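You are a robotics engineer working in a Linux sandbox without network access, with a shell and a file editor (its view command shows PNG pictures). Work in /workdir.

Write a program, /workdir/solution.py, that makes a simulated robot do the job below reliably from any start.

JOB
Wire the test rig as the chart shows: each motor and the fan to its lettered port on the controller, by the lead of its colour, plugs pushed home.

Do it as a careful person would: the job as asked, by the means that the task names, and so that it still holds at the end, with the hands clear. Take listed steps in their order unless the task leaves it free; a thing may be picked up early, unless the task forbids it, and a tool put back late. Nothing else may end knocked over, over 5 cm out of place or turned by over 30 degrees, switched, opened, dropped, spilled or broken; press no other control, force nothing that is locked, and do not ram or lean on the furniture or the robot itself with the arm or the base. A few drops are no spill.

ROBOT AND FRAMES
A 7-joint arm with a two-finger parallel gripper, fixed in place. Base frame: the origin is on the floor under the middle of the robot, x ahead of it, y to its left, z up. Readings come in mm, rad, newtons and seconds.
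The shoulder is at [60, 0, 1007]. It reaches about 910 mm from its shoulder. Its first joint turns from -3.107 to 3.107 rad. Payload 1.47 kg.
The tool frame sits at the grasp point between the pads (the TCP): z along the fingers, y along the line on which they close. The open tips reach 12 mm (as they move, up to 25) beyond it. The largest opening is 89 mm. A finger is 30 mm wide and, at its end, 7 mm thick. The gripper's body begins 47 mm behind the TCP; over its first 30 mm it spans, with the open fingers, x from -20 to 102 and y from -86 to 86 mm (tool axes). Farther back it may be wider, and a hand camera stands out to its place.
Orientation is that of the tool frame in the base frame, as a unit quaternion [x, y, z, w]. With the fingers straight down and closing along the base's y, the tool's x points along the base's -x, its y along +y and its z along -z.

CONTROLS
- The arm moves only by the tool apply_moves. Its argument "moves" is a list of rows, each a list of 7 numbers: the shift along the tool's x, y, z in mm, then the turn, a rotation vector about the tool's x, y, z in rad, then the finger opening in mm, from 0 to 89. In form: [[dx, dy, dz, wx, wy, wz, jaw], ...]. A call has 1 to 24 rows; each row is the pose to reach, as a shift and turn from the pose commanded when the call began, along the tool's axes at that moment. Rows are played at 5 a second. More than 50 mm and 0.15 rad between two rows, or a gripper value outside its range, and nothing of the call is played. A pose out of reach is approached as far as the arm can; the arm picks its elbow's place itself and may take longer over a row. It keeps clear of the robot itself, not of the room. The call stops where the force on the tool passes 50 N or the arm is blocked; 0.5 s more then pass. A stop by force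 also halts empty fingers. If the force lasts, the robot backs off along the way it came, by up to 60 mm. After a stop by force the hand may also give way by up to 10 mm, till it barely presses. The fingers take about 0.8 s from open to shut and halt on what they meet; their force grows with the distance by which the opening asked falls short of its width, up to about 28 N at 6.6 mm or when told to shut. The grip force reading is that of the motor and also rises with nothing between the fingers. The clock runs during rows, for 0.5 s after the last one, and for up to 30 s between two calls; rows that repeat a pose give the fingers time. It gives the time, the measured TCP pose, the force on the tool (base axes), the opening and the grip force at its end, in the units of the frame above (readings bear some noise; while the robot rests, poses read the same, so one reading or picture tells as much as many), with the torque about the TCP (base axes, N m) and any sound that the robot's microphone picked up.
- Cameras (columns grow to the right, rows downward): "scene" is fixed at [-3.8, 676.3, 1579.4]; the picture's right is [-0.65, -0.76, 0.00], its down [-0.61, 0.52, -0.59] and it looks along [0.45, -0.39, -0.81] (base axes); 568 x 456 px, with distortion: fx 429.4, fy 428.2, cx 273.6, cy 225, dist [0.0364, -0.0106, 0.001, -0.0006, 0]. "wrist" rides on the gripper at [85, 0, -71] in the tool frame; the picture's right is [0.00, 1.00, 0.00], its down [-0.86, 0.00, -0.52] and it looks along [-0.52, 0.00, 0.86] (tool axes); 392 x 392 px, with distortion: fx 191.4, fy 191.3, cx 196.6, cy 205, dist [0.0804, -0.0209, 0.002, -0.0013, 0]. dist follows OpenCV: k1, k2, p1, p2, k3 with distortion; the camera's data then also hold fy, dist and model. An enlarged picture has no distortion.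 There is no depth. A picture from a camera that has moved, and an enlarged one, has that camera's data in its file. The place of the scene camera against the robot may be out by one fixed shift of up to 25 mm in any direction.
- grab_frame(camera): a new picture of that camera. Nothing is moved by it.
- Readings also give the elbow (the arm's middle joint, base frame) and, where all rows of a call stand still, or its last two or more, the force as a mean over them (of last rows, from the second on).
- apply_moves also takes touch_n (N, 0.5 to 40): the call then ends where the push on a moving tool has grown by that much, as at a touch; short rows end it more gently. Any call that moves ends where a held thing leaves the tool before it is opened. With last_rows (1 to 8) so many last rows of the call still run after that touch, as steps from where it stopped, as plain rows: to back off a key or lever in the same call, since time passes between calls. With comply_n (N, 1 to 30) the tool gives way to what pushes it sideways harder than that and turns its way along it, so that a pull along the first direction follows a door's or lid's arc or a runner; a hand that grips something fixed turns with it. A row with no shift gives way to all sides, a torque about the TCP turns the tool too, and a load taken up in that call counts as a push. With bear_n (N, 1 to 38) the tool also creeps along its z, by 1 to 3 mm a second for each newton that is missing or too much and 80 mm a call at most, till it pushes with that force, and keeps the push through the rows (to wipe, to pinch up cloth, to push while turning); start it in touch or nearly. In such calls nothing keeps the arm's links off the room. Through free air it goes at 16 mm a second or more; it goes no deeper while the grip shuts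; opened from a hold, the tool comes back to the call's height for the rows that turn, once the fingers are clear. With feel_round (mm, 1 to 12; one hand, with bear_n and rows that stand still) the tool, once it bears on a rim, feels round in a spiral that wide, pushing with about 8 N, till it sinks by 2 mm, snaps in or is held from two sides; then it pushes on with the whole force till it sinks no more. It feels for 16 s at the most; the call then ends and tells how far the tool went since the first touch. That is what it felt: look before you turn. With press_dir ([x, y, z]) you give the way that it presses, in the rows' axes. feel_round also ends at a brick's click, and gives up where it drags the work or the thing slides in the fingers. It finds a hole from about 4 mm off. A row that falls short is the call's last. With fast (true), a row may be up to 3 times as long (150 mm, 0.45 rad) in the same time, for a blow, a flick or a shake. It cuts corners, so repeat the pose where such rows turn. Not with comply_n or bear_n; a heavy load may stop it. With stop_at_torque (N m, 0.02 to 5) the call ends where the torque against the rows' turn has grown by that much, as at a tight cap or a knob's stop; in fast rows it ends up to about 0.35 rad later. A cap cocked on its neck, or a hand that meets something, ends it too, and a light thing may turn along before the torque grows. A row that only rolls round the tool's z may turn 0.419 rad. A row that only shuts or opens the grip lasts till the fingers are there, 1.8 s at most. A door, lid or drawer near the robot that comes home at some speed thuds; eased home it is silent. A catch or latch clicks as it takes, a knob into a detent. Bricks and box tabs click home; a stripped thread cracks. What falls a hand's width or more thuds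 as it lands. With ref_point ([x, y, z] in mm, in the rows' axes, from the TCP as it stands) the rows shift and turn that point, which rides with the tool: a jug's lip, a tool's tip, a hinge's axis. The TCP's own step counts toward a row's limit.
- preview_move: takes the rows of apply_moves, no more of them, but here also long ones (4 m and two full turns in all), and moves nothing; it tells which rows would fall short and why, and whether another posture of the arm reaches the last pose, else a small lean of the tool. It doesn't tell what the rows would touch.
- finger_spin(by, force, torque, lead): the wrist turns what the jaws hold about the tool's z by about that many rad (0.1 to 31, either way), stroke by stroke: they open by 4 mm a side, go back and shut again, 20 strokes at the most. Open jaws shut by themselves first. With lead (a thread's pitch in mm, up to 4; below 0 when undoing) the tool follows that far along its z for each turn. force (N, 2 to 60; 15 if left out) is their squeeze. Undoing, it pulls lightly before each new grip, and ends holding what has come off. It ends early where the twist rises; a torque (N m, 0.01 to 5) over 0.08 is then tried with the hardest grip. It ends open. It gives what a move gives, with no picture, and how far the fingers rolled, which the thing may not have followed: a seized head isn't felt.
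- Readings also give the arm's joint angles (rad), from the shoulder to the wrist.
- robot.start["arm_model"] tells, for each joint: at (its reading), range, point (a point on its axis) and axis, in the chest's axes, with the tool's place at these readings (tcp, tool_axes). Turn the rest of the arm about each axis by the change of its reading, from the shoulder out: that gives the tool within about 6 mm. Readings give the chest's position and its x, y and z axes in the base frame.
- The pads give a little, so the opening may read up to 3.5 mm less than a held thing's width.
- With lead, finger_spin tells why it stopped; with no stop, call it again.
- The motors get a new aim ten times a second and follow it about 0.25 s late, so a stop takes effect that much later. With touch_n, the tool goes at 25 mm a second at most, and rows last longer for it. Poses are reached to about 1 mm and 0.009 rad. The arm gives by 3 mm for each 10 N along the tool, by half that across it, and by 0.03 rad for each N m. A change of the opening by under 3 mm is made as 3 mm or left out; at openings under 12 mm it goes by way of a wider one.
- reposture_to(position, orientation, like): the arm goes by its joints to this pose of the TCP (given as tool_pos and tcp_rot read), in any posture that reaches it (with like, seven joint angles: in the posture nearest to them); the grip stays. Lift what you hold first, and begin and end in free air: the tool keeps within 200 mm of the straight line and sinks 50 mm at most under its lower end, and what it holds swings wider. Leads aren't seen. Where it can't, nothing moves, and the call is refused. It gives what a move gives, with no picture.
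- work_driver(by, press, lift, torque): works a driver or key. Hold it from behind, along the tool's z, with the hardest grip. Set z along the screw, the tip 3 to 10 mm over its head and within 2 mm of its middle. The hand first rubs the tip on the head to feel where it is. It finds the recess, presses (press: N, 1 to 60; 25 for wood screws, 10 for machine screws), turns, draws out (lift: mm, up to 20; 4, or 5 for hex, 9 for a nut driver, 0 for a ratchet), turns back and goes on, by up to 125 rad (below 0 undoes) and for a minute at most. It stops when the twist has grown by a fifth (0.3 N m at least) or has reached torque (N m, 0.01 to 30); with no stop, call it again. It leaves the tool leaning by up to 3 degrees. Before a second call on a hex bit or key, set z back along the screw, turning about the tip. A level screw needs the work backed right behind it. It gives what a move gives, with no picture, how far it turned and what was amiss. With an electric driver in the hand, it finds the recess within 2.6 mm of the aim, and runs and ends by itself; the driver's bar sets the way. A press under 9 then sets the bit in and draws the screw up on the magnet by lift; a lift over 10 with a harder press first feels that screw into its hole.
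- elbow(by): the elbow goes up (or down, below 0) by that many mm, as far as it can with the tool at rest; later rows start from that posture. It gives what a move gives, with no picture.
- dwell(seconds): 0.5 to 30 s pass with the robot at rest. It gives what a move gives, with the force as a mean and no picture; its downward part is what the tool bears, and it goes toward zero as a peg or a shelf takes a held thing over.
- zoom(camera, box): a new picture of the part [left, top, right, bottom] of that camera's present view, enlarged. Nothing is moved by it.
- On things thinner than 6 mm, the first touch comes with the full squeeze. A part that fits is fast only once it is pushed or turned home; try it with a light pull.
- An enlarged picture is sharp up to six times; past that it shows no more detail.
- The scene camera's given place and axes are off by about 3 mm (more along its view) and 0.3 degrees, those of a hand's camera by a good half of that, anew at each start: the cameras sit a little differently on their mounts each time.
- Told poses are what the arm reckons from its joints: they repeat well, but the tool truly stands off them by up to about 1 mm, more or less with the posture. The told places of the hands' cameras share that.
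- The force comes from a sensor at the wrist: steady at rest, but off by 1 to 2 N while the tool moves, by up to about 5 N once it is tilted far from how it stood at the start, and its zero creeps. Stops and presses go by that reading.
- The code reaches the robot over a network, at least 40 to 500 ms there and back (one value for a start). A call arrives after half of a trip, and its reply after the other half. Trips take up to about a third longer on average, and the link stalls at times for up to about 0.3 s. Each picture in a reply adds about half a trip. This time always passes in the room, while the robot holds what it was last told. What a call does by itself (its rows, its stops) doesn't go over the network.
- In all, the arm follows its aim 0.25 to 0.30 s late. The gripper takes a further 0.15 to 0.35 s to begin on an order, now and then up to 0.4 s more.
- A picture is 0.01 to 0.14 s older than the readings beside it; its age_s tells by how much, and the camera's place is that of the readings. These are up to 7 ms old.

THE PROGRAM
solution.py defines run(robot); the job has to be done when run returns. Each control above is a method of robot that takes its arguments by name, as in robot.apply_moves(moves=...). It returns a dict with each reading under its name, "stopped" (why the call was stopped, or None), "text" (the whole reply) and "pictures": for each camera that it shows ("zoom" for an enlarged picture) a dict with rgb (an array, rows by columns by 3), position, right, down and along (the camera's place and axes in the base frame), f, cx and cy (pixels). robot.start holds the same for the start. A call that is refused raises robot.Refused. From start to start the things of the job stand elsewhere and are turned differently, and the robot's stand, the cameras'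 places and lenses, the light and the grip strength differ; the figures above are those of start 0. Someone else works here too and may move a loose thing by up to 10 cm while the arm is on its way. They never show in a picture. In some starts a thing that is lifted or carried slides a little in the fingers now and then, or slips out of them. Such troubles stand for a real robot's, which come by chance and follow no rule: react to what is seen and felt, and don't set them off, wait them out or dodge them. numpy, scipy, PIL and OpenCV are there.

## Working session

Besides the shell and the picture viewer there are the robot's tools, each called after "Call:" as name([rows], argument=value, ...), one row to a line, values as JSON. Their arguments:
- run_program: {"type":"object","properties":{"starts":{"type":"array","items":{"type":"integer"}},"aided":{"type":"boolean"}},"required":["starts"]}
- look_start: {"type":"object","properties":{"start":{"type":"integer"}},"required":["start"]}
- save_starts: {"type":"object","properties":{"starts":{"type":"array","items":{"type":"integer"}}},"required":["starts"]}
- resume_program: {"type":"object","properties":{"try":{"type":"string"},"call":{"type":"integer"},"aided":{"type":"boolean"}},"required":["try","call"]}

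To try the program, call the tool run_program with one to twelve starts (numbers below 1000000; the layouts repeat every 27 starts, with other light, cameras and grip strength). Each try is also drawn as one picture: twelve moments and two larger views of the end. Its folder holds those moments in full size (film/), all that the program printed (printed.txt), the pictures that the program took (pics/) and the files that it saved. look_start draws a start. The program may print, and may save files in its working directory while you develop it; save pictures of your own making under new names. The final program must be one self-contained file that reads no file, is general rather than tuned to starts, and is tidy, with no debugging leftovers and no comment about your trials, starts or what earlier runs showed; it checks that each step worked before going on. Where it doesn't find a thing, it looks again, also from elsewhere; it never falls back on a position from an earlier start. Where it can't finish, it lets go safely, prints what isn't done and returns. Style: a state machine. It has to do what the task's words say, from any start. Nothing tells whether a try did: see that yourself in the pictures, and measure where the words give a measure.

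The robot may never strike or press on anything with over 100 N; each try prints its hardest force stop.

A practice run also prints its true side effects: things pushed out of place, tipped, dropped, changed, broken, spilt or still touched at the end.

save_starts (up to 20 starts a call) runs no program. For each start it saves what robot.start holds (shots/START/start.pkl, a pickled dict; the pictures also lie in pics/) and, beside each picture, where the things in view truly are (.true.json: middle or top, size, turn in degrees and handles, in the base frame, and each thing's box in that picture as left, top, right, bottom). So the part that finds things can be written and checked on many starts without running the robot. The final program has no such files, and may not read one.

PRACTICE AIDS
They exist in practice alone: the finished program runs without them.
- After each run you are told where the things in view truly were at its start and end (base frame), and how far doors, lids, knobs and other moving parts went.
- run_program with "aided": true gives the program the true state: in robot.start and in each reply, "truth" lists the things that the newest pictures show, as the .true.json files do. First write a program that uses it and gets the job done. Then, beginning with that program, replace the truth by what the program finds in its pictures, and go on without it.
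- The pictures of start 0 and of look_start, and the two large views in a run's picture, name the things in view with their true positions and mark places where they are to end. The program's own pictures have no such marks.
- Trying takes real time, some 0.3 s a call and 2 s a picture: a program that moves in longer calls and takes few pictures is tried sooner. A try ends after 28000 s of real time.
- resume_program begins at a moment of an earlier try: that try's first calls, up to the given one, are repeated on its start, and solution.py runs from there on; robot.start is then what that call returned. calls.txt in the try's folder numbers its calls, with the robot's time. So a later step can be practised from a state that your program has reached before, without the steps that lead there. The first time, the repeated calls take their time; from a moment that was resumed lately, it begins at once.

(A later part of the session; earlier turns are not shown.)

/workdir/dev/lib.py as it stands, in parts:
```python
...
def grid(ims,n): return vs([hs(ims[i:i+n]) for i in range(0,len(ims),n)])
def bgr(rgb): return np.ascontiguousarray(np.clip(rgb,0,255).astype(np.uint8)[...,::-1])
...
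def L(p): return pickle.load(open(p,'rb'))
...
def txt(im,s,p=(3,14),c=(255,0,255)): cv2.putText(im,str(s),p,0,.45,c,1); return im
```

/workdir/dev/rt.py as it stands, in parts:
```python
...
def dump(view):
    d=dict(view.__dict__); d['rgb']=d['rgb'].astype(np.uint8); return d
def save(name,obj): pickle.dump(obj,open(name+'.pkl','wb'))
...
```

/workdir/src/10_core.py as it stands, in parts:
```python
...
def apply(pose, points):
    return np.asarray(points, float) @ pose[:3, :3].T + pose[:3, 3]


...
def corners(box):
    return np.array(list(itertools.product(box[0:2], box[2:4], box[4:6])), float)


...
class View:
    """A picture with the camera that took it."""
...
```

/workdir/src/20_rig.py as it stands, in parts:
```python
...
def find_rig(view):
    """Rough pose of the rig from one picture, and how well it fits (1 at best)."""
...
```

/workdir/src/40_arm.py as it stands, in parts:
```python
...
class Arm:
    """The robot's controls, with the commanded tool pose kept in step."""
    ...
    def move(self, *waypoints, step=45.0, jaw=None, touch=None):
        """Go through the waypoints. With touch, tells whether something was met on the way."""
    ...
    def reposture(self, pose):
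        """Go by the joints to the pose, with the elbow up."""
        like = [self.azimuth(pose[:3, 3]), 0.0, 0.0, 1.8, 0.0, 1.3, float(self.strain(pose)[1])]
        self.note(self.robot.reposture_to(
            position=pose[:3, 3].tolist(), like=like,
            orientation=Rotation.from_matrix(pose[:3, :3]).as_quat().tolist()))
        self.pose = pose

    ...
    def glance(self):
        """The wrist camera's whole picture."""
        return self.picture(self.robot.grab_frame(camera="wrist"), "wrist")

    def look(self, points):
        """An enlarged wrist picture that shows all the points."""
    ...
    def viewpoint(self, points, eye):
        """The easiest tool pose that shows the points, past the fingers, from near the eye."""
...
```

```bash
cd /workdir && cat src/35_map.py src/40_arm.py
```

```text
# ---------------------------------------------------------------- the plan of the bench

def disc(radius):
    return cv2.getStructuringElement(cv2.MORPH_ELLIPSE, (2 * radius + 1,) * 2)


def patch(*boxes):
    """Points spread over flat boxes (x0, x1, y0, y1)."""
    return np.array([point for x0, x1, y0, y1 in boxes for point in itertools.product(
        np.linspace(x0, x1, int((x1 - x0) / 3.5) + 1), np.linspace(y0, y1, int((y1 - y0) / 3.5) + 1))])


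class Plan:
    """The bench from above in rig axes, one cell to the mm, pieced together from pictures."""

    xs = np.arange(BENCH[0], BENCH[1] + 40.0)
    ys = np.arange(BENCH[2] - 60, BENCH[3] + 0.0)

    def __init__(self, rig, sockets):
        self.rig, self.sockets = rig, sockets
        self.colour = np.zeros((len(self.ys), len(self.xs), 3), np.float32)
        self.known = np.zeros(self.colour.shape[:2], bool)
        self.bulk = self.heights = None

    def cells(self, box):
        return (slice(*np.searchsorted(self.ys, box[2:4])), slice(*np.searchsorted(self.xs, box[0:2])))

    def sample(self, layer, points):
        column = np.clip(np.round(points[..., 0] - self.xs[0]).astype(int), 0, len(self.xs) - 1)
        row = np.clip(np.round(points[..., 1] - self.ys[0]).astype(int), 0, len(self.ys) - 1)
        return layer[row, column]

    def fixtures(self):
        """Boxes of the rig and of the plugs that sit in it."""
        seats = [apply(inverse(self.rig), socket.place)[0] for socket in self.sockets if socket.filled]
        return rig_boxes() + [(x - 9, x + 9, -33, 0, 34, 46) for x in seats]

    def paint(self, view, box):
        """Take the part of the bench within the box from this picture."""
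        rows, columns = self.cells(box)
        frame = shifted(self.rig, 5 * UP)
        colours, seen = view.rectify(frame, self.xs[columns], self.ys[rows])
        shadow = view.outline_boxes(self.rig, np.add(self.fixtures(), (-3, 3, -1.5, 3, 0, 2)))
        free = view.rectify(frame, self.xs[columns], self.ys[rows], shadow)[1]
        colours = (log_colour(colours) - bench_colour(view.rgb)) * free[..., None]
        self.colour[rows, columns][seen] = colours[seen]
        self.known[rows, columns] |= seen
        self.bulk = self.find_bulk()
        self.heights = self.find_heights()

    def find_bulk(self):
        """Mask of the large things that stand on the bench, such as the chart."""
        foreign = (np.linalg.norm(self.colour[..., :2], axis=-1) > 0.15) | (self.colour[..., 2] < -0.8)
        foreign[self.ys < BENCH[2] + 5] = False
        solid = cv2.morphologyEx((foreign | ~self.known).astype(np.uint8), cv2.MORPH_CLOSE, disc(1))
        core = cv2.morphologyEx(solid, cv2.MORPH_OPEN, disc(18))
        return (cv2.dilate(core, disc(5)) > 0) & (solid > 0) & (self.ys[:, None] > BENCH[2])

    def find_heights(self):
        """Height of all that the hand has to keep clear of; large things are taken to be steep."""
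        padded = np.pad(self.bulk, 1, mode="edge")
        heights = np.minimum(ndimage.distance_transform_edt(padded, sampling=(2, 8))[1:-1, 1:-1], 280)
        heights[self.ys < 150] = np.minimum(heights[self.ys < 150], 50)
        heights[:, self.xs > BENCH[1]] = 1000
        for box in self.fixtures():
            heights[self.cells(box)] = np.maximum(heights[self.cells(box)], box[5])
        return heights.astype(np.float32)

    def layer(self, name):
        """How far each cell shows the colour. The fringe of a blue thing would pass for white."""
        cover = tint(self.colour, name).astype(np.float32) * ~self.bulk
        if name == "white":
            cover *= 1 - cv2.dilate(tint(self.colour, "blue").astype(np.float32), disc(2))
        cover[self.ys < BENCH[2] - (2 if name in ("white", "black") else 25)] = 0
        return cover

    def plugs(self, name, box=None):
        """Loose plugs of a colour within the box, as (score, pose), the likeliest first."""
        box = box or (BENCH[0], BENCH[1], BENCH[2] - 15, BENCH[3])
        own, black, white = self.layer(name), tint(self.colour, "black"), tint(self.colour, "white")
        core = np.zeros(own.shape, bool)
        core[self.cells(box)] = cv2.blur(own, (11, 11))[self.cells(box)] > 0.72
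        rows, columns = np.nonzero(core[::2, ::2])
        spots = np.column_stack([self.xs[2 * columns], self.ys[2 * rows]])
        headings = np.radians(np.arange(0, 360, 6))
        spins = np.array([turn(UP * heading)[:2, :2] for heading in headings])

        def mean(layer, *boxes):
            offsets = np.einsum("hij,pj->hpi", spins, patch(*boxes))
            return self.sample(layer, spots[:, None, None] + offsets).mean(-1)

        body = mean(own, (-10.5, 10.5, -5.5, 5.5)) * (0.75 + 0.25 * mean(own, (-10.5, 10.5, -8, -8), (-10.5, 10.5, 8, 8)))
        around = mean(own, (-12, 12, -15, -15), (-12, 12, 15, 15), (-16, -16, -10, 10), (16, 16, 8, 12), (16, 16, -12, -8))
        tail, nose = mean(black, (-18.5, -15, -1.75, 1.75)), mean(white, (15, 18.5, -1.75, 1.75))
        scores = body * (1 - around) * (0.25 + 0.5 * tail + 0.25 * nose)
        found = []
        while scores.size and scores.max() > 0.3 and len(found) < 4:
            spot, heading = np.unravel_index(np.argmax(scores), scores.shape)
            found.append((float(scores.max()), self.rig @ make_pose(turn(UP * headings[heading]), (*spots[spot], 6))))
            scores[np.linalg.norm(spots - spots[spot], axis=1) < 16] = 0
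        return found


# ---------------------------------------------------------------- the arm

def tool_rotation(heading, pitch=0.0, roll=0.0):
    """Fingers down with the camera toward the heading, then tipped forward and rolled."""
    ahead = level(heading)
    upright = np.column_stack([ahead, np.cross(-UP, ahead), -UP])
    return turn(ahead * roll) @ upright @ turn([0, pitch, 0])


def leaning_rotation(heading, lean):
    """Fingers down with the camera toward the heading, then tipped along a level vector."""
    return turn(np.cross(-UP, lean)) @ tool_rotation(heading)


def heading_and_lean(rotation):
    axis = np.cross(-UP, rotation[:, 2])
    angle = np.arctan2(np.linalg.norm(axis), -rotation[2, 2])
    swing = unit(axis) * angle
    return bearing(turn(-swing) @ rotation[:, 0]), np.cross(swing, -UP)


def finger_boxes(opening):
    """The fingers and their links in tool axes."""
    half = opening / 2
    tip = TIP - 12.5 * ramp(opening, 30, 89) ** 2
    boxes = []
    for inner, outer, length, top, bottom in ((0, 7, 16, -14, 0), (5, 14, 8, -20, -7.5), (0, 18, 14, -46, -38)):
        for side in (-1, 1):
            span = sorted((side * (half + inner), side * (half + outer)))
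            boxes.append((-length, length, *span, top, tip + bottom))
    return boxes


class Arm:
    """The robot's controls, with the commanded tool pose kept in step."""

    def __init__(self, robot):
        self.robot = robot
        self.shoulder = np.add(robot.start["chest position"], robot.start["arm_model"]["point"][1])
        self.note(robot.start)
        self.pose = self.measured
        self.jaw = WIDE_OPEN
        self.lens = View(robot.start["pictures"]["wrist"])
        self.mounts = [inverse(self.measured) @ self.lens.pose]

    def note(self, reply):
        self.reply = reply
        self.measured = make_pose(Rotation.from_quat(reply["tcp_rot"]).as_matrix(), reply["tool_pos"])
        self.force = np.array(reply["ft_force"], float)
        self.width = reply["gripper_width"]
        return reply

    @property
    def mount(self):
        """Pose of the wrist camera in tool axes, as a mean over all readings."""
        mean = np.mean(self.mounts, 0)
        return make_pose(Rotation.from_matrix(mean[:3, :3]).as_matrix(), mean[:3, 3])

    def azimuth(self, point):
        return bearing(point - self.shoulder)

    def strain(self, pose):
        """Shoulder-to-wrist distance at a tool pose, and the turn of the last joint."""
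        along = pose[:3, 2]
        back = self.shoulder - (pose[:3, 3] - WRIST_LENGTH * along)
        across = back - (back @ along) * along
        stretch = np.hypot(back @ along, np.linalg.norm(across) - WRIST_OFFSET)
        return stretch, np.arctan2(across @ pose[:3, 1], -across @ pose[:3, 0])

    def reaches(self, pose, spare=0.0):
        stretch, twist = self.strain(pose)
        return MIN_STRETCH + spare < stretch < MAX_STRETCH - spare and abs(twist) < MAX_TWIST

    def between(self, start, end, step):
        """Poses on the way to the end; the hand never turns through the last joint's stop."""
        states = []
        for pose in (start, end):
            heading, lean = heading_and_lean(pose[:3, :3])
            azimuth = self.azimuth(pose[:3, 3])
            states.append(np.r_[pose[:3, 3], lean, azimuth + wrap(heading - azimuth)])
        change = states[1] - states[0]
        if np.linalg.norm(rotvec(start[:3, :3].T @ end[:3, :3])) < 0.3:
            change[6] = wrap(change[6])
        swing = np.linalg.norm(change[3:6]) + abs(change[6])
        count = int(np.ceil(max(np.linalg.norm(change[:3]) / step, swing / 0.12, 1)))
        steps = [states[0] + change * (index + 1) / count for index in range(count)]
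        return [make_pose(leaning_rotation(state[6], state[3:6]), state[:3]) for state in steps]

    def rows(self, poses):
        steps = [inverse(self.pose) @ pose for pose in poses]
        return [[*map(float, step[:3, 3]), *map(float, rotvec(step[:3, :3])), float(self.jaw)] for step in steps]

    def move(self, *waypoints, step=45.0, jaw=None, touch=None):
        """Go through the waypoints. With touch, tells whether something was met on the way."""
        if jaw is not None:
            self.jaw = jaw
        poses = [self.pose]
        for waypoint in waypoints:
            poses += self.between(poses[-1], waypoint, step)
        poses = poses[1:] or [self.pose]
        options = {} if touch is None else {"touch_n": touch}
        for first in range(0, len(poses), 24):
            batch = poses[first:first + 24]
            reply = self.note(self.robot.apply_moves(moves=self.rows(batch), **options))
            if reply["stopped"] or "out of reach" in reply["text"]:
                self.pose = self.measured
                if touch is not None and "as much as was asked" in reply["text"]:
                    return True
                raise Setback(reply["stopped"] or "a pose was out of reach")
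            self.pose = batch[-1]
        return False

    def shift(self, vector, **options):
        return self.move(shifted(self.pose, vector), **options)

    def reposture(self, pose):
        """Go by the joints to the pose, with the elbow up."""
        like = [self.azimuth(pose[:3, 3]), 0.0, 0.0, 1.8, 0.0, 1.3, float(self.strain(pose)[1])]
        self.note(self.robot.reposture_to(
            position=pose[:3, 3].tolist(), like=like,
            orientation=Rotation.from_matrix(pose[:3, :3]).as_quat().tolist()))
        self.pose = pose

    def picture(self, reply, name):
        view = View(reply["pictures"][name])
        self.mounts.append(inverse(self.measured) @ view.pose)
        self.lens.pose = view.pose
        tool = view.pose @ inverse(self.mount)
        padded = [np.add(box, (-3, 3, -2, 3, 0, 3)) for box in finger_boxes(self.width)]
        view.hidden = view.outline_boxes(tool, padded + [(-30, 36, -70, 70, -80, -38)])
        return view

    def glance(self):
        """The wrist camera's whole picture."""
        return self.picture(self.robot.grab_frame(camera="wrist"), "wrist")

    def look(self, points):
        """An enlarged wrist picture that shows all the points."""
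        self.lens.pose = self.pose @ self.mount
        size = np.array(self.lens.shape[::-1])
        pixels = self.lens.project(points)
        span = int(np.clip(np.ptp(pixels, axis=0).max() / 2, size.min() / 12 + 1, size.min() / 2))
        middle = (pixels.min(0) + pixels.max(0)) / 2
        column, row = np.clip(middle, span, size - span).astype(int).tolist()
        box = [column - span, row - span, column + span, row + span]
        return self.picture(self.robot.zoom(camera="wrist", box=box), "zoom")

    def viewpoint(self, points, eye):
        """The easiest tool pose that shows the points, past the fingers, from near the eye."""
        mount = self.mount
        azimuth = self.azimuth(eye)
        now = wrap(heading_and_lean(self.pose[:3, :3])[0] - self.azimuth(self.pose[:3, 3]))
        stances = np.radians(list(itertools.product(range(-150, 151, 15), range(-16, 41, 4), range(-12, 13, 12))))
        effort = abs(stances - (now, 0, 0)) @ (0.1, 0.3, 1.0) + abs(stances[:, 0]) * 0.05
        rotations = [tool_rotation(azimuth + turned, pitch, roll) for turned, pitch, roll in stances[np.argsort(effort)]]
        for pull, rise in ((0, 0), (0, 40), (40, 0), (-40, 0), (40, 40), (80, 0), (-40, 60), (80, 60), (130, 0),
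                           (130, 60), (-80, 100), (190, 0), (190, 60), (260, 30)):
            origin = eye - pull * level(azimuth) + rise * UP
            for rotation in rotations:
                right, down, along = ((points - origin) @ rotation @ mount[:3, :3]).T
                pose = make_pose(rotation, origin - rotation @ mount[:3, 3])
                if (np.all((down > -1.02 * along) & (down < 0.12 * along) & (abs(right) < 0.98 * along))
                        and pose[2, 3] > BENCH_Z + SAFE_HEIGHT and self.reaches(pose, 20)):
                    return pose
        raise Setback("no place to look from")

    def visit(self, points, eye):
        """Go to a viewpoint and look at the points."""
        self.move(self.viewpoint(points, eye))
        return self.look(points)
```

```bash
cd /workdir && cat src/50_grasp.py dev/rt.py dev/lib.py dev/e6.py dev/t_grasp.py dev/build.sh
```

```text
# ---------------------------------------------------------------- choosing grasps

@dataclass
class Grasp:
    """A tool pose to close the fingers at. A firm grasp is good enough to push a plug home."""
    pose: np.ndarray
    opening: float
    firm: bool
    cost: float


def hand_points(opening):
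    """Points over the underside and flanks of the hand and its camera, in tool axes."""
    half = opening / 2
    outlines = (
        (16, ((half, TIP), (half + 7, TIP), (half + 7, -14))),
        (8, ((half + 14, 17), (half + 14, -14), (half + 19, -21))),
        (7, ((half + 19, -21), (half + 31, -31), (half + 44, -35), (half + 53, -42), (50, -70))),
        (26, ((0, -46), (51, -46))), (32, ((51, -46), (51, -100))), (38, ((51, -100), (45, -260))))
    points = []
    for length, outline in outlines:
        for start, end in zip(outline, outline[1:]):
            for y, z in np.linspace(start, end, int(np.hypot(*np.subtract(end, start)) / 5) + 2):
                points += [(x, side * y, z) for x in np.linspace(-length, length, 5) for side in (-1, 1)]
    for x, z in ((-56, -80), (-38, -80), (50, -106), (76, -76), (96, -63), (104, -75), (111, -88)):
        points += [(x, y, z) for y in (-22, -11, 0, 11, 22)]
    return np.array(points)


def clearance(plan, pose, points, margin=3):
    """Least height of the points over the obstacles within the margin of them."""
    local = apply(inverse(plan.rig) @ pose, points)
    nearby = local[:, None] + np.array([(1, 0, 0), (-1, 0, 0), (0, 1, 0), (0, -1, 0)]) * margin
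    heights = plan.sample(plan.heights, nearby).max(1)
    return np.min(local[:, 2] - heights, where=heights > 0, initial=100)


def pinch_pose(centre, heading, pitch, roll, opening, front, floor):
    """Tool pose around a thing, its pads ending front mm ahead of the centre and just over the floor."""
    rotation = tool_rotation(heading, pitch, roll)
    tips = corners((-16, 16, -opening / 2 - 7, opening / 2 + 7, TIP, TIP)) @ rotation.T
    ahead = level(heading)
    conditions = np.array([rotation[:, 1], ahead, UP])
    values = (0, front - (tips @ ahead).max(), floor + 0.5 - centre[2] - tips[:, 2].min())
    return make_pose(rotation, centre + np.linalg.solve(conditions, values))


def plug_grasp(arm, plan, plug, others):
    """The best grasp on a plug that lies at this pose, or None. others is the layer of other leads."""
    centre, heading = plug[:3, 3], bearing(plug[:3, 0])
    slope = np.arcsin(plug[2, 0])
    floor = max(BENCH_Z, centre[2] - 7.5)
    grasps = []
    for opening in (28.0, 24.0):
        hand = hand_points(opening)
        pads = patch((-16, 16, 9.5, opening / 2 + 7), (-16, 16, -opening / 2 - 7, -9.5))
        pads = np.column_stack([pads, np.full(len(pads), TIP)])
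        for backward, pitch, roll in itertools.product(
                (False, True), (5, 12, 20, 28, 36, -5, -14, -22), (0, 5, -5, 10, -10, 14, -14, 18, -18)):
            firm = not backward and -6 < pitch < 13 and abs(roll) < 11
            tilt = np.radians(pitch) + (-slope if backward else slope)
            front = max(8.5, 32 * np.cos(tilt) - 7) if pitch > 13 else 8.5
            pose = pinch_pose(centre, heading + np.pi * backward, tilt, np.radians(roll), opening, front, floor)
            above = shifted(pose, -20 * pose[:3, 2])
            if not (arm.reaches(pose) and arm.reaches(shifted(above, 60 * UP))):
                continue
            if min(clearance(plan, pose, hand), clearance(plan, above, hand)) < 3:
                continue
            fouled = plan.sample(others, apply(inverse(plan.rig) @ pose, pads)).mean()
            cost = 0.1 * abs(pitch - 5) + 0.3 * abs(roll) + 3 * (not firm) + (opening < 28) + 60 * fouled
            grasps.append(Grasp(pose, opening, firm, cost))
    return min(grasps, key=lambda grasp: grasp.cost, default=None)
import pickle
_log=open('log.txt','w',buffering=1)
def log(*a): print(*a,file=_log)
np.set_printoptions(suppress=True,precision=2,linewidth=200)
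def dump(view):
    d=dict(view.__dict__); d['rgb']=d['rgb'].astype(np.uint8); return d
def save(name,obj): pickle.dump(obj,open(name+'.pkl','wb'))
def J(a,tag=''): log(tag,'t',a.reply['time'],'q',a.reply['joint angles'],'strain',np.round(a.strain(a.pose),2),'err',np.round(a.measured[:3,3]-a.pose[:3,3],1),'F',a.force,'w',a.width)
import glob,sys,pickle,json,time,os
for _f in sorted(glob.glob('/workdir/src/*.py')): exec(compile(open(_f).read(),_f,'exec'))
sys.path.insert(0,'/workdir/dev')
def hs(ims):
    h=max(i.shape[0] for i in ims); return np.hstack([np.pad(i,((0,h-i.shape[0]),(0,4),(0,0))) for i in ims])
def vs(ims):
    w=max(i.shape[1] for i in ims); return np.vstack([np.pad(i,((0,4),(0,w-i.shape[1]),(0,0))) for i in ims])
def grid(ims,n): return vs([hs(ims[i:i+n]) for i in range(0,len(ims),n)])
def bgr(rgb): return np.ascontiguousarray(np.clip(rgb,0,255).astype(np.uint8)[...,::-1])
def LV(p):
    c=json.load(open(p[:-4]+'.json')); c['rgb']=cv2.imread(p)[...,::-1].copy(); return View(c)
def L(p): return pickle.load(open(p,'rb'))
def LD(d):
    v=View.__new__(View); v.__dict__.update(d); v.rgb=v.rgb.astype(np.float32); return v
def txt(im,s,p=(3,14),c=(255,0,255)): cv2.putText(im,str(s),p,0,.45,c,1); return im
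def plan(rig):
    out=[('top',apply(rig,corners((-320,400,-10,80,0,0))),apply(rig,[40,20,500]))]
    for i,(x,y) in enumerate([(-340,-90),(20,-90),(380,-90),(380,180),(20,180),(-340,180)]):
        out.append(('tile%d'%i,apply(rig,corners((x-190,x+190,y-135,y+135,0,0))),apply(rig,[x,y*.6,400])))
    for i,(x0,x1) in enumerate(((-315,-150),(-110,110),(150,400))):
        out.append(('face%d'%i,apply(rig,corners((x0,x1,0,0,-5,80))),apply(rig,[(x0+x1)/2,-130,240])))
    return out
def run(robot):
    a=Arm(robot)
    rig,score=find_rig(View(robot.start['pictures']['scene']))
    out={'rig':rig}
    for name,pts,eye in plan(rig):
        if name=='top': a.reposture(a.viewpoint(pts,eye)); out[name]=dump(a.glance())
        else: out[name]=dump(a.visit(pts,eye))
        J(a,name); save('out',out)
exec(open('/workdir/dev/lib.py').read())
R=L('dev/rigs.pkl'); TR={}
class Rb: pass
for i in range(27):
    r=Rb(); r.start=L(f'shots/{i}/start.pkl'); a=Arm(r); v=View(r.start['pictures']['scene'])
    T=[t for t in json.load(open(f'shots/{i}/pics/000_scene.true.json'))['things'] if 'plug' in t['name']]
    sh=[]
    for t in T:
        b=t['box']; uv=np.array([b[0]+b[2],b[1]+b[3]])/2-.5
        f=optimize.least_squares(lambda d:v.project(np.add(t['centre'],[*d,0]))-uv,[0,0]); sh.append(f.x)
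    sh=np.array([*np.median(sh,0),0]); v.pose[:3,3]-=sh; rig=shifted(R[i],-sh); TR[i]=rig
    P=Plan(rig,[]); P.paint(v,(-560,680,-260,380)); P.known[:]=True; P.colour[P.ys<175]=0; P.colour[:,(P.xs>330)|(P.xs<-330)]=0; P.bulk=P.find_bulk(); P.heights=P.find_heights()
    s=''
    for t in T:
        p=make_pose(turn(UP*np.radians(t['yaw']+90)),t['centre']); g=plug_grasp(a,P,p,np.zeros(P.known.shape)); l=apply(inverse(rig),p[:3,3])
        rr=np.linalg.norm((p[:3,3]-a.shoulder)[:2])
        if g is None: d='NONE'
        else:
            h,lean=heading_and_lean(g.pose[:3,:3]); d='%s%d,%d'%('F' if g.firm else 't',np.degrees(lean@level(h)),np.degrees(lean@level(h+np.pi/2)))
        if t['name'][0] in 'yw' or not(g and g.firm): s+=' %s(%d,%d r%d)%s'%(t['name'][0],l[0],l[1],rr,d)
    print(i,'d0=%d l0=%d'%((rig[:3,3]-a.shoulder)@rig[:3,1],(rig[:3,3]-a.shoulder)@rig[:3,0]),s)
pickle.dump(TR,open('dev/rigs_true.pkl','wb'))
#!/bin/bash
cd /workdir; cat src/*.py > solution.py
for f in "$@"; do echo >> solution.py; cat $f >> solution.py; done
python3 -c "import ast;ast.parse(open('/workdir/solution.py').read())"
```

View /workdir/start0/pics/000_scene.png

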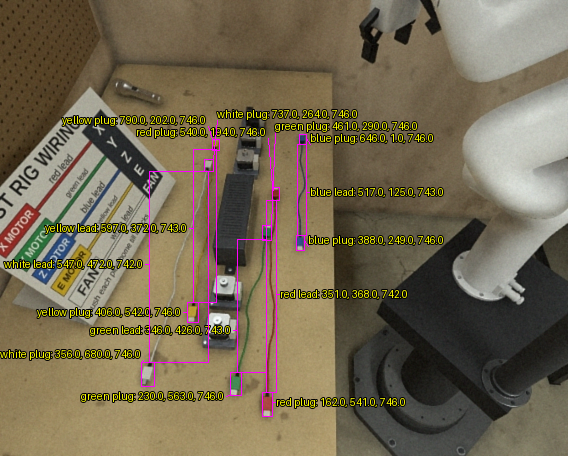

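```bash
cd /workdir && sed -i "s/if 'plug' in t\['name'\]\]/if 'plug' in t['name']]/; s/    for t in T:\n        b=/XX/" dev/t_grasp.py && python3 - <<'E'
s=open('dev/t_grasp.py').read()
s=s.replace("    for t in T:\n        b=t['box']","    for t in T:\n        if 'box' not in t: continue\n        b=t['box']")
open('dev/t_grasp.py','w').write(s)
E
time python3 dev/t_grasp.py; ls runs; cat shots/0/pics/000_scene.true.json | python3 -c "
import json,sys
for t in json.load(sys.stdin)['things']: print(t)" | cut -c1-260
```

```text
0 d0=526 l0=96  g(-16,-38 r494)t4,18 y(-233,101 r643)F-4,0 y(278,131 r757)F11,5 w(-366,163 r741)F4,-5 w(197,138 r726)F11,0
1 d0=526 l0=98  g(-53,-35 r492)t4,18 y(-273,103 r653)F4,5 y(237,132 r739)F12,0 w(-228,179 r717)F5,0 w(336,170 r821)t19,18
2 d0=477 l0=-6  b(43,-48 r430)t4,-14 y(-268,122 r659)F4,0 y(245,133 r655)F5,0 w(-237,157 r680)F4,0 w(327,168 r721)F5,0
3 d0=528 l0=87  y(-151,97 r629)F-5,0 y(359,143 r807)t35,5 w(-429,131 r743)F12,0 w(132,100 r666)F-4,-5
4 d0=558 l0=45  y(-234,135 r719)F5,0 y(278,148 r777)F11,10 w(-387,126 r766)F4,-10 w(168,226 r813)t11,18
5 d0=477 l0=44  y(-181,117 r611)F4,0 y(330,156 r737)F11,0 w(-304,141 r671)F5,0 w(257,91 r644)t11,-14
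6 d0=425 l0=135  y(-201,95 r525)t4,-10 y(297,171 r737)F11,0 w(-397,87 r575)F5,0 w(165,133 r634)F4,0
7 d0=459 l0=177  y(-239,107 r569)F5,0 y(273,107 r723)F11,-5 w(-292,182 r652)F5,0 w(270,166 r769)F11,5
8 d0=525 l0=99  r(-267,-26 r526)t11,-14 y(-149,104 r632)F-5,0 y(362,134 r805)t35,5 w(-307,164 r721)F12,0 w(254,207 r814)t11,18
9 d0=476 l0=98  y(-152,203 r682)F5,0 y(349,104 r733)F12,0 w(-318,213 r724)F5,0 w(240,144 r707)F4,0
10 d0=557 l0=88  g(-54,-12 r546)NONE y(-301,139 r729)F11,0 y(210,99 r722)NONE w(-201,160 r726)F4,-5 w(362,154 r843)NONE
11 d0=527 l0=91  r(94,-27 r533)t11,-18 y(-143,114 r643)F-4,5 y(368,144 r813)t27,10 w(-313,234 r793)t11,-14 w(244,152 r757)F11,5
12 d0=556 l0=96  g(7,-31 r535)t4,18 y(-174,105 r666)F4,0 y(317,189 r854)NONE w(-386,90 r709)F5,0 w(174,149 r757)F11,5
13 d0=475 l0=46  r(257,-15 r551)NONE g(46,-40 r445)t4,14 y(-248,127 r636)F4,0 y(264,112 r664)F12,0 w(-256,197 r704)F5,0 w(306,159 r726)F12,0
14 d0=510 l0=33  y(-295,177 r736)F12,0 y(209,100 r657)F4,-10 w(-298,94 r660)F4,10 w(260,166 r738)F12,0
15 d0=476 l0=46  y(-238,196 r700)F5,0 y(267,116 r671)F5,0 w(-304,222 r744)F4,-5 w(259,185 r729)F12,0
16 d0=409 l0=187  y(-260,127 r542)F4,0 y(251,93 r667)F4,-10 w(-217,169 r579)F4,0 w(344,205 r813)t35,5
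17 d0=427 l0=125  b(-18,-44 r398)t4,-14 y(-153,133 r562)F5,0 y(359,137 r744)F11,0 w(-266,134 r580)F5,0 w(292,211 r764)F11,5
18 d0=556 l0=138  y(-180,108 r666)F12,0 y(329,165 r860)NONE w(-320,151 r731)F4,-5 w(240,208 r853)NONE
19 d0=557 l0=102  y(-199,105 r669)F4,5 y(307,180 r844)t34,19 w(-379,95 r709)F5,0 w(174,199 r806)t19,14
20 d0=529 l0=83  b(52,-22 r524)NONE y(-255,92 r644)F11,10 y(255,134 r745)F12,0 w(-363,232 r811)t11,-18 w(192,141 r725)F12,0
21 d0=476 l0=46  b(79,-35 r459)t4,-18 y(-281,107 r630)F4,5 y(217,195 r721)F12,0 w(-324,187 r720)F5,0 w(236,144 r682)F5,0
22 d0=526 l0=45  y(-215,96 r645)F-4,10 y(295,137 r746)F11,0 w(-305,112 r690)F4,5 w(253,188 r775)F11,10
23 d0=477 l0=41  y(-242,125 r635)F5,0 y(268,161 r710)F5,0 w(-227,219 r721)F12,0 w(331,175 r751)F11,5
24 d0=529 l0=87  y(-243,110 r658)F5,0 y(268,108 r730)t19,-5 w(-398,133 r731)F11,0 w(164,170 r743)F4,5
25 d0=556 l0=40  y(-292,186 r783)F11,-10 y(216,117 r721)F12,0 w(-275,257 r847)NONE w(280,162 r787)NONE
26 d0=455 l0=193  b(92,-27 r514)t11,-18 y(-240,218 r675)F5,0 y(268,152 r763)F11,5 w(-358,198 r674)F5,0 w(203,152 r726)F12,0
003_start7
004_start7
005_start7
006_start7
007_start7
008_start7
009_start0
009_start16
009_start25
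009_start4
009_start6
009_start7
010_start0
010_start16
010_start25
010_start4
010_start6
010_start7
011_start0
011_start25
011_start6
011_start7
{'name': 'red lead', 'centre': [351.0, 368.0, 742.0], 'corners': [[176.0, 528.0, 746.0], [526.0, 207.0, 746.0], [526.0, 207.0, 746.0], [176.0, 528.0, 746.0]], 'top_z': 746.0, 'box': [266, 200, 276, 392]}
{'name': 'red plug', 'centre': [162.0, 541.0, 746.0], 'size': [18.0, 12.0, 42.0], 'yaw': 47.0, 'tilt': 90, 'foot_top_z': [740.0, 752.0], 'box': [262, 392, 272, 416]}
{'name': 'red plug', 'centre': [540.0, 194.0, 746.0], 'size': [18.0, 12.0, 42.0], 'yaw': -133.0, 'tilt': 90, 'foot_top_z': [740.0, 752.0], 'box': [272, 187, 279, 200]}
{'name': 'green lead', 'centre': [346.0, 426.0, 743.0], 'corners': [[449.0, 304.0, 746.0], [449.0, 304.0, 746.0], [242.0, 548.0, 746.0], [242.0, 548.0, 746.0]], 'top_z': 746.0, 'box': [237, 239, 266, 372]}
{'name': 'green plug', 'centre': [230.0, 563.0, 746.0], 'size': [18.0, 12.0, 42.0], 'yaw': 40.0, 'tilt': 90, 'foot_top_z': [740.0, 752.0], 'box': [230, 372, 241, 395]}
{'name': 'green plug', 'centre': [461.0, 290.0, 746.0], 'size': [18.0, 12.0, 42.0], 'yaw': -140.0, 'tilt': 90, 'foot_top_z': [740.0, 752.0], 'box': [262, 225, 271, 240]}
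{'name': 'blue lead', 'centre': [517.0, 125.0, 743.0], 'corners': [[401.0, 236.0, 746.0], [632.0, 14.0, 746.0], [632.0, 14.0, 746.0], [401.0, 236.0, 746.0]], 'top_z': 746.0, 'box': [297, 144, 306, 235]}
{'name': 'blue plug', 'centre': [388.0, 249.0, 746.0], 'size': [18.0, 12.0, 42.0], 'yaw': 46.0, 'tilt': 90, 'foot_top_z': [740.0, 752.0], 'box': [296, 235, 304, 250]}
{'name': 'blue plug', 'centre': [646.0, 1.0, 746.0], 'size': [18.0, 12.0, 42.0], 'yaw': -134.0, 'tilt': 90, 'foot_top_z': [740.0, 752.0], 'box': [299, 134, 306, 144]}
{'name': 'yellow lead', 'centre': [597.0, 372.0, 743.0], 'corners': [[420.0, 530.0, 746.0], [775.0, 214.0, 746.0], [775.0, 214.0, 746.0], [420.0, 530.0, 746.0]], 'top_z': 746.0, 'box': [193, 149, 216, 302]}
{'name': 'yellow plug', 'centre': [406.0, 542.0, 746.0], 'size': [18.0, 12.0, 42.0], 'yaw': 48.0, 'tilt': 90, 'foot_top_z': [740.0, 752.0], 'box': [187, 302, 198, 322]}
{'name': 'yellow plug', 'centre': [790.0, 202.0, 746.0], 'size': [18.0, 12.0, 42.0], 'yaw': -130.0, 'tilt': 90, 'foot_top_z': [740.0, 752.0], 'box': [212, 139, 219, 150]}
{'name': 'white lead', 'centre': [547.0, 472.0, 742.0], 'corners': [[724.0, 278.0, 746.0], [724.0, 278.0, 746.0], [369.0, 666.0, 746.0], [369.0, 666.0, 746.0]], 'top_z': 746.0, 'box': [149, 171, 208, 362]}
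{'name': 'white plug', 'centre': [356.0, 680.0, 746.0], 'size': [18.0, 12.0, 43.0], 'yaw': 42.0, 'tilt': 90, 'foot_top_z': [740.0, 752.0], 'box': [141, 362, 154, 386]}
{'name': 'white plug', 'centre': [737.0, 264.0, 746.0], 'size': [18.0, 12.0, 43.0], 'yaw': -136.0, 'tilt': 90, 'foot_top_z': [740.0, 752.0], 'box': [204, 159, 213, 171]}
real	0m38.173s
user	0m36.557s
sys	0m1.579s
```

```bash
cd /workdir && ls runs/006_start7/*.pkl runs/007_start7/*.pkl && cat > dev/t.py <<'E'
exec(open('/workdir/dev/lib.py').read())
ims=[]
for f in sorted(glob.glob('runs/006_start7/a*.pkl'))+sorted(glob.glob('runs/007_start7/b*.pkl')):
    d=L(f); v=View(d); ims.append(txt(cv2.resize(bgr(v.rgb),(330,330),interpolation=cv2.INTER_AREA),f[-8:]+str(v.shape)+' f%d'%v.focal[0]))
cv2.imwrite('v/a.png',grid(ims,4))
E
python3 dev/t.py; cat dev/e3.py dev/e4.py
```

```text
runs/006_start7/a0.pkl
runs/006_start7/a1.pkl
runs/006_start7/a2.pkl
runs/006_start7/a3.pkl
runs/006_start7/a4.pkl
runs/006_start7/a5.pkl
runs/006_start7/a6.pkl
runs/006_start7/a7.pkl
runs/006_start7/a8.pkl
runs/007_start7/a2.pkl
runs/007_start7/b0.pkl
runs/007_start7/b1.pkl
runs/007_start7/b2.pkl
runs/007_start7/b3.pkl
runs/007_start7/b4.pkl
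runs/007_start7/b5.pkl
def run(robot):
    a=Arm(robot)
    print(type(robot.start.get('truth')))
    th=np.radians(15)
    hd=np.radians(87); h=np.array([np.cos(hd),np.sin(hd),0]); R=downB(hd,th)
    body=np.array([487,165,746.])
    # front corner of the pad 2.5 mm behind the body's front
    tip=body+h*(9.5-16*np.cos(th)); tip[2]=740+16*np.sin(th)
    G=tip-R[:,2]*24.5
    rp(a,G+[0,0,100],R); a.go(jaw=28)
    zoom(a,'wrist',body,60,'a0')
    a.go(G+[0,0,10])
    a.go(G+[0,0,-5],step=2,touch_n=3); print('touch at',pose(a.r)[0]-G)
    a.go(a.p+[0,0,1.5])
    zoom(a,'wrist',body,40,'a1')
    a.go(jaw=0); print(a.r['text']); a.go()
    zoom(a,'wrist',body,40,'a2')
    p,Rm=pose(a.r)
    rel=Rm.T@(body-p); print('rel',rel)
    a.go(a.p+[0,0,60]); zoom(a,'wrist',a.p+a.R@rel,40,'a3')
    print(tplugs(a.robot.grab_frame(camera='scene'),'red'))
    R=downB(0,th)
    port=np.array([518.6,93.5,778])
    def at(gap,du=0,dz=0): return port+[-21-gap,du,dz]-R@rel
    a.go(at(70,0,30),R); a.go(at(70))
    zoom(a,'wrist',port,60,'a4'); zoom(a,'wrist',port,33,'a5')
    print(tplugs(a.robot.grab_frame(camera='scene'),'red'))
    a.go(at(40)); zoom(a,'wrist',port,40,'a6')
    a.go(at(4)); zoom(a,'wrist',port,40,'a7'); zoom(a,'scene',port,38)
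    for g in np.arange(2,-16,-1.):
        r=a.go(at(g)); print(g,r['moment'],r['gripper_force'])
        if abs(r['ft_force'][0])>30: break
    zoom(a,'wrist',port,40,'a8'); zoom(a,'scene',port,38)
    print(tplugs(a.robot.grab_frame(camera='scene'),'red'))
    a.go(a.p+[-2,0,0]); a.go(jaw=26); a.go(a.p+[0,0,60]); a.robot.grab_frame(camera='wrist'); zoom(a,'scene',port,38)
    print(tplugs(a.robot.grab_frame(camera='scene'),'red'))
def run(robot):
    a=Arm(robot)
    th=np.radians(15)
    hd=np.radians(87); h=np.array([np.cos(hd),np.sin(hd),0]); R=downB(hd,th)
    body=np.array([487,165,746.])
    tip=body+h*(9.5-16*np.cos(th)); tip[2]=740+16*np.sin(th)
    G=tip-R[:,2]*24.5
    rp(a,G+[0,0,100],R); a.go(jaw=28)
    a.go(G+[0,0,10]); a.go(G+[0,0,0.5])
    a.go(jaw=0); a.go()
    zoom(a,'wrist',body,33,'a2')
    rel=a.R.T@(body-a.p); print('rel',rel)
    def inhand(tag):
        zoom(a,'wrist',a.p+a.R@(rel+[10,0,0]),33,tag); print(tplugs(a.robot.grab_frame(camera='scene'),'red')[0])
    a.go(a.p+[0,0,60]); inhand('b0')
    R=downB(0,th)
    port=np.array([518.6,90.05,778])
    def at(gap,du=0,dz=0): return port+[-21-gap,du,dz]-R@rel
    a.go(at(70,0,30),R); inhand('b1'); a.go(at(70)); inhand('b2')
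    a.go(at(4)); inhand('b3')
    for du,dz in [(0,-3),(0,-2),(0,-1),(0,0),(0,1),(0,2),(1,-0.5),(2,-.5),(-1,-.5),(-2,-.5)]:
        a.go(at(4,du,dz),R)
        r=a.go(at(-12,du,dz),R,step=2,touch_n=5); print('#####',du,dz,'depth',np.round(pose(r)[0]-at(0),1),r['ft_force'])
        a.go(at(4,du,dz),R)
    inhand('b4')
    a.go(at(4,0,-.5),R)
    for g in np.arange(0,-24,-1.):
        r=a.go(at(g,0,-.5)); print(g,r['moment'],r['gripper_force'])
        if abs(r['ft_force'][0])>30: break
    inhand('b5'); zoom(a,'scene',port,38)
    a.go(at(-9,0,-.5)); a.go(at(-7,0,-.5)); a.go(at(-9,0,-.5)); a.go(jaw=26); a.go(a.p+[0,0,60]); a.robot.grab_frame(camera='wrist'); zoom(a,'scene',port,38)
    print(tplugs(a.robot.grab_frame(camera='scene'),'red'))
```

View /workdir/v/a.png

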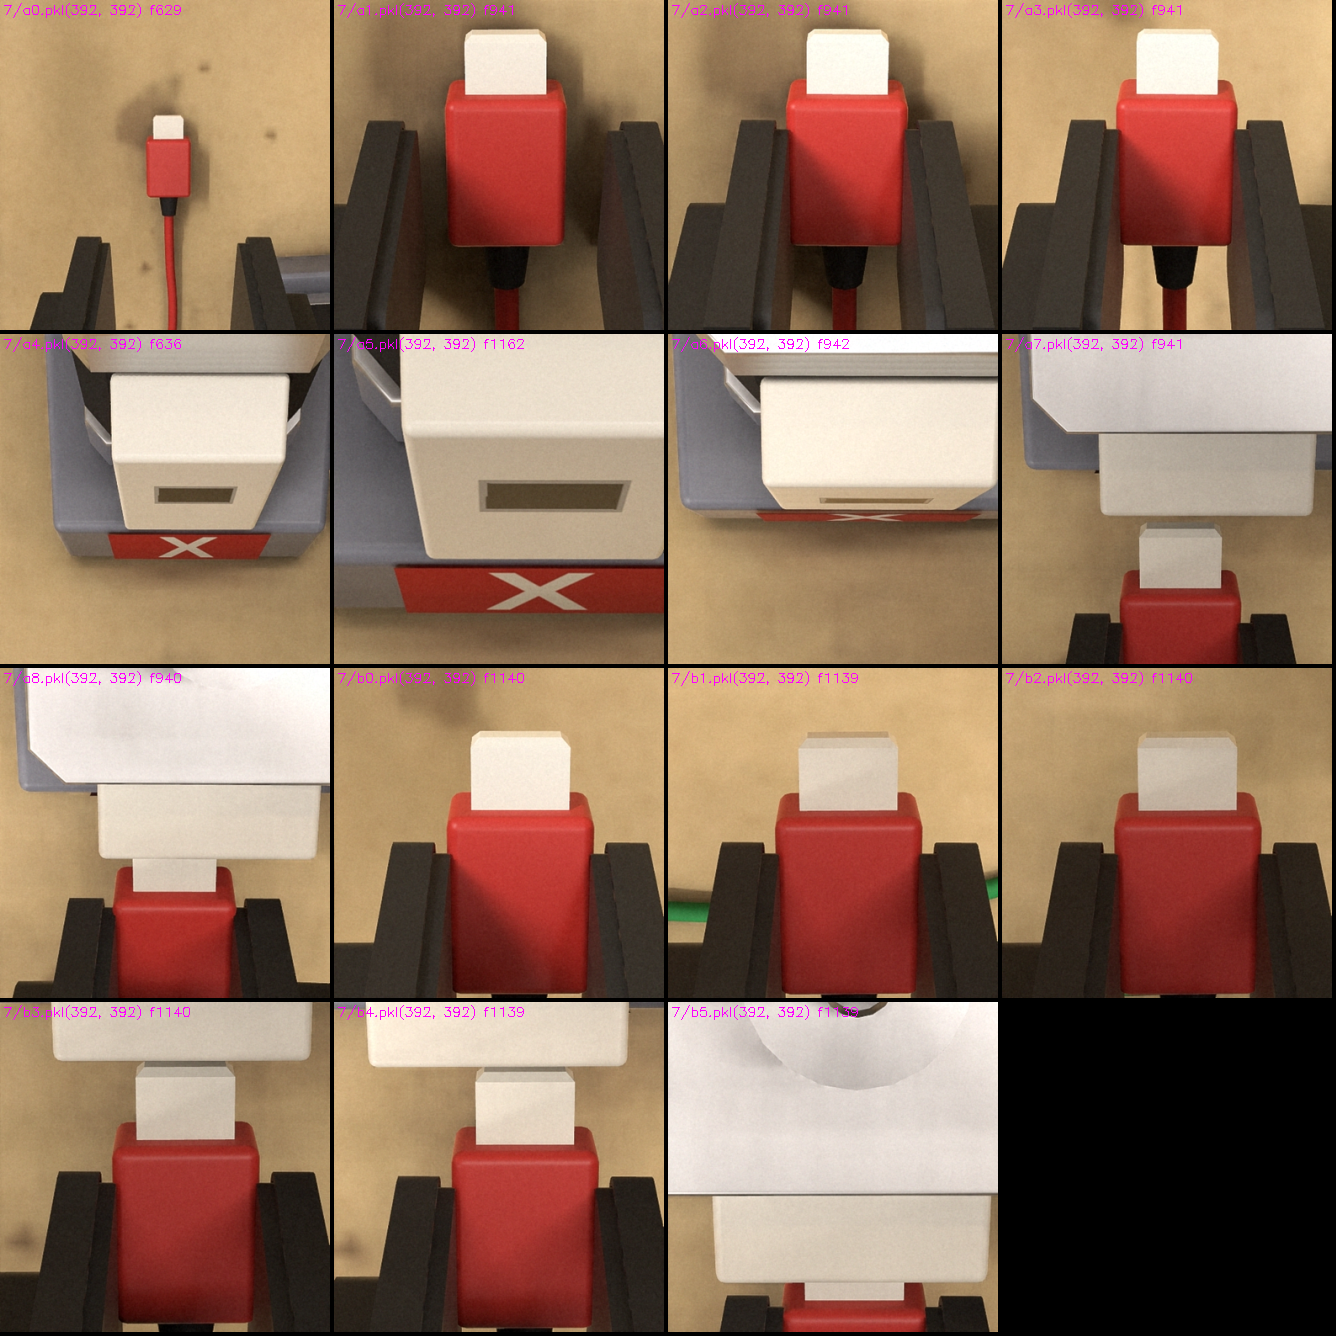

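```bash
cd /workdir && cat > dev/e7.py <<'E'
def run(robot):
    a=Arm(robot)
    rig,score=find_rig(View(robot.start['pictures']['scene']))
    pts=apply(rig,corners((-320,400,-10,80,0,0)))
    a.reposture(a.viewpoint(pts,apply(rig,[40,20,500])))
    out={'top':dump(a.glance())}
    for jaw in (89,60,40,28,18):
        a.move(jaw=jaw); a.move(a.pose,a.pose,a.pose)
        for side in ((-1,1),) if jaw<50 else ((-1,),(1,)):
            p=np.array([(x,s*(jaw/2+o),z) for x in (-0,16) for s in side for o in (-3,12) for z in (0,30)])
            v=a.look(apply(a.pose,p)); d=dump(v); d['w']=a.width; d['tool']=a.measured; d['cmd']=a.pose
            out['f%d_%d'%(jaw,sum(side))]=d
    out['mount']=a.mount
    save('out',out)
E
dev/build.sh dev/rt.py dev/e7.py
```

```text
(no output)
```

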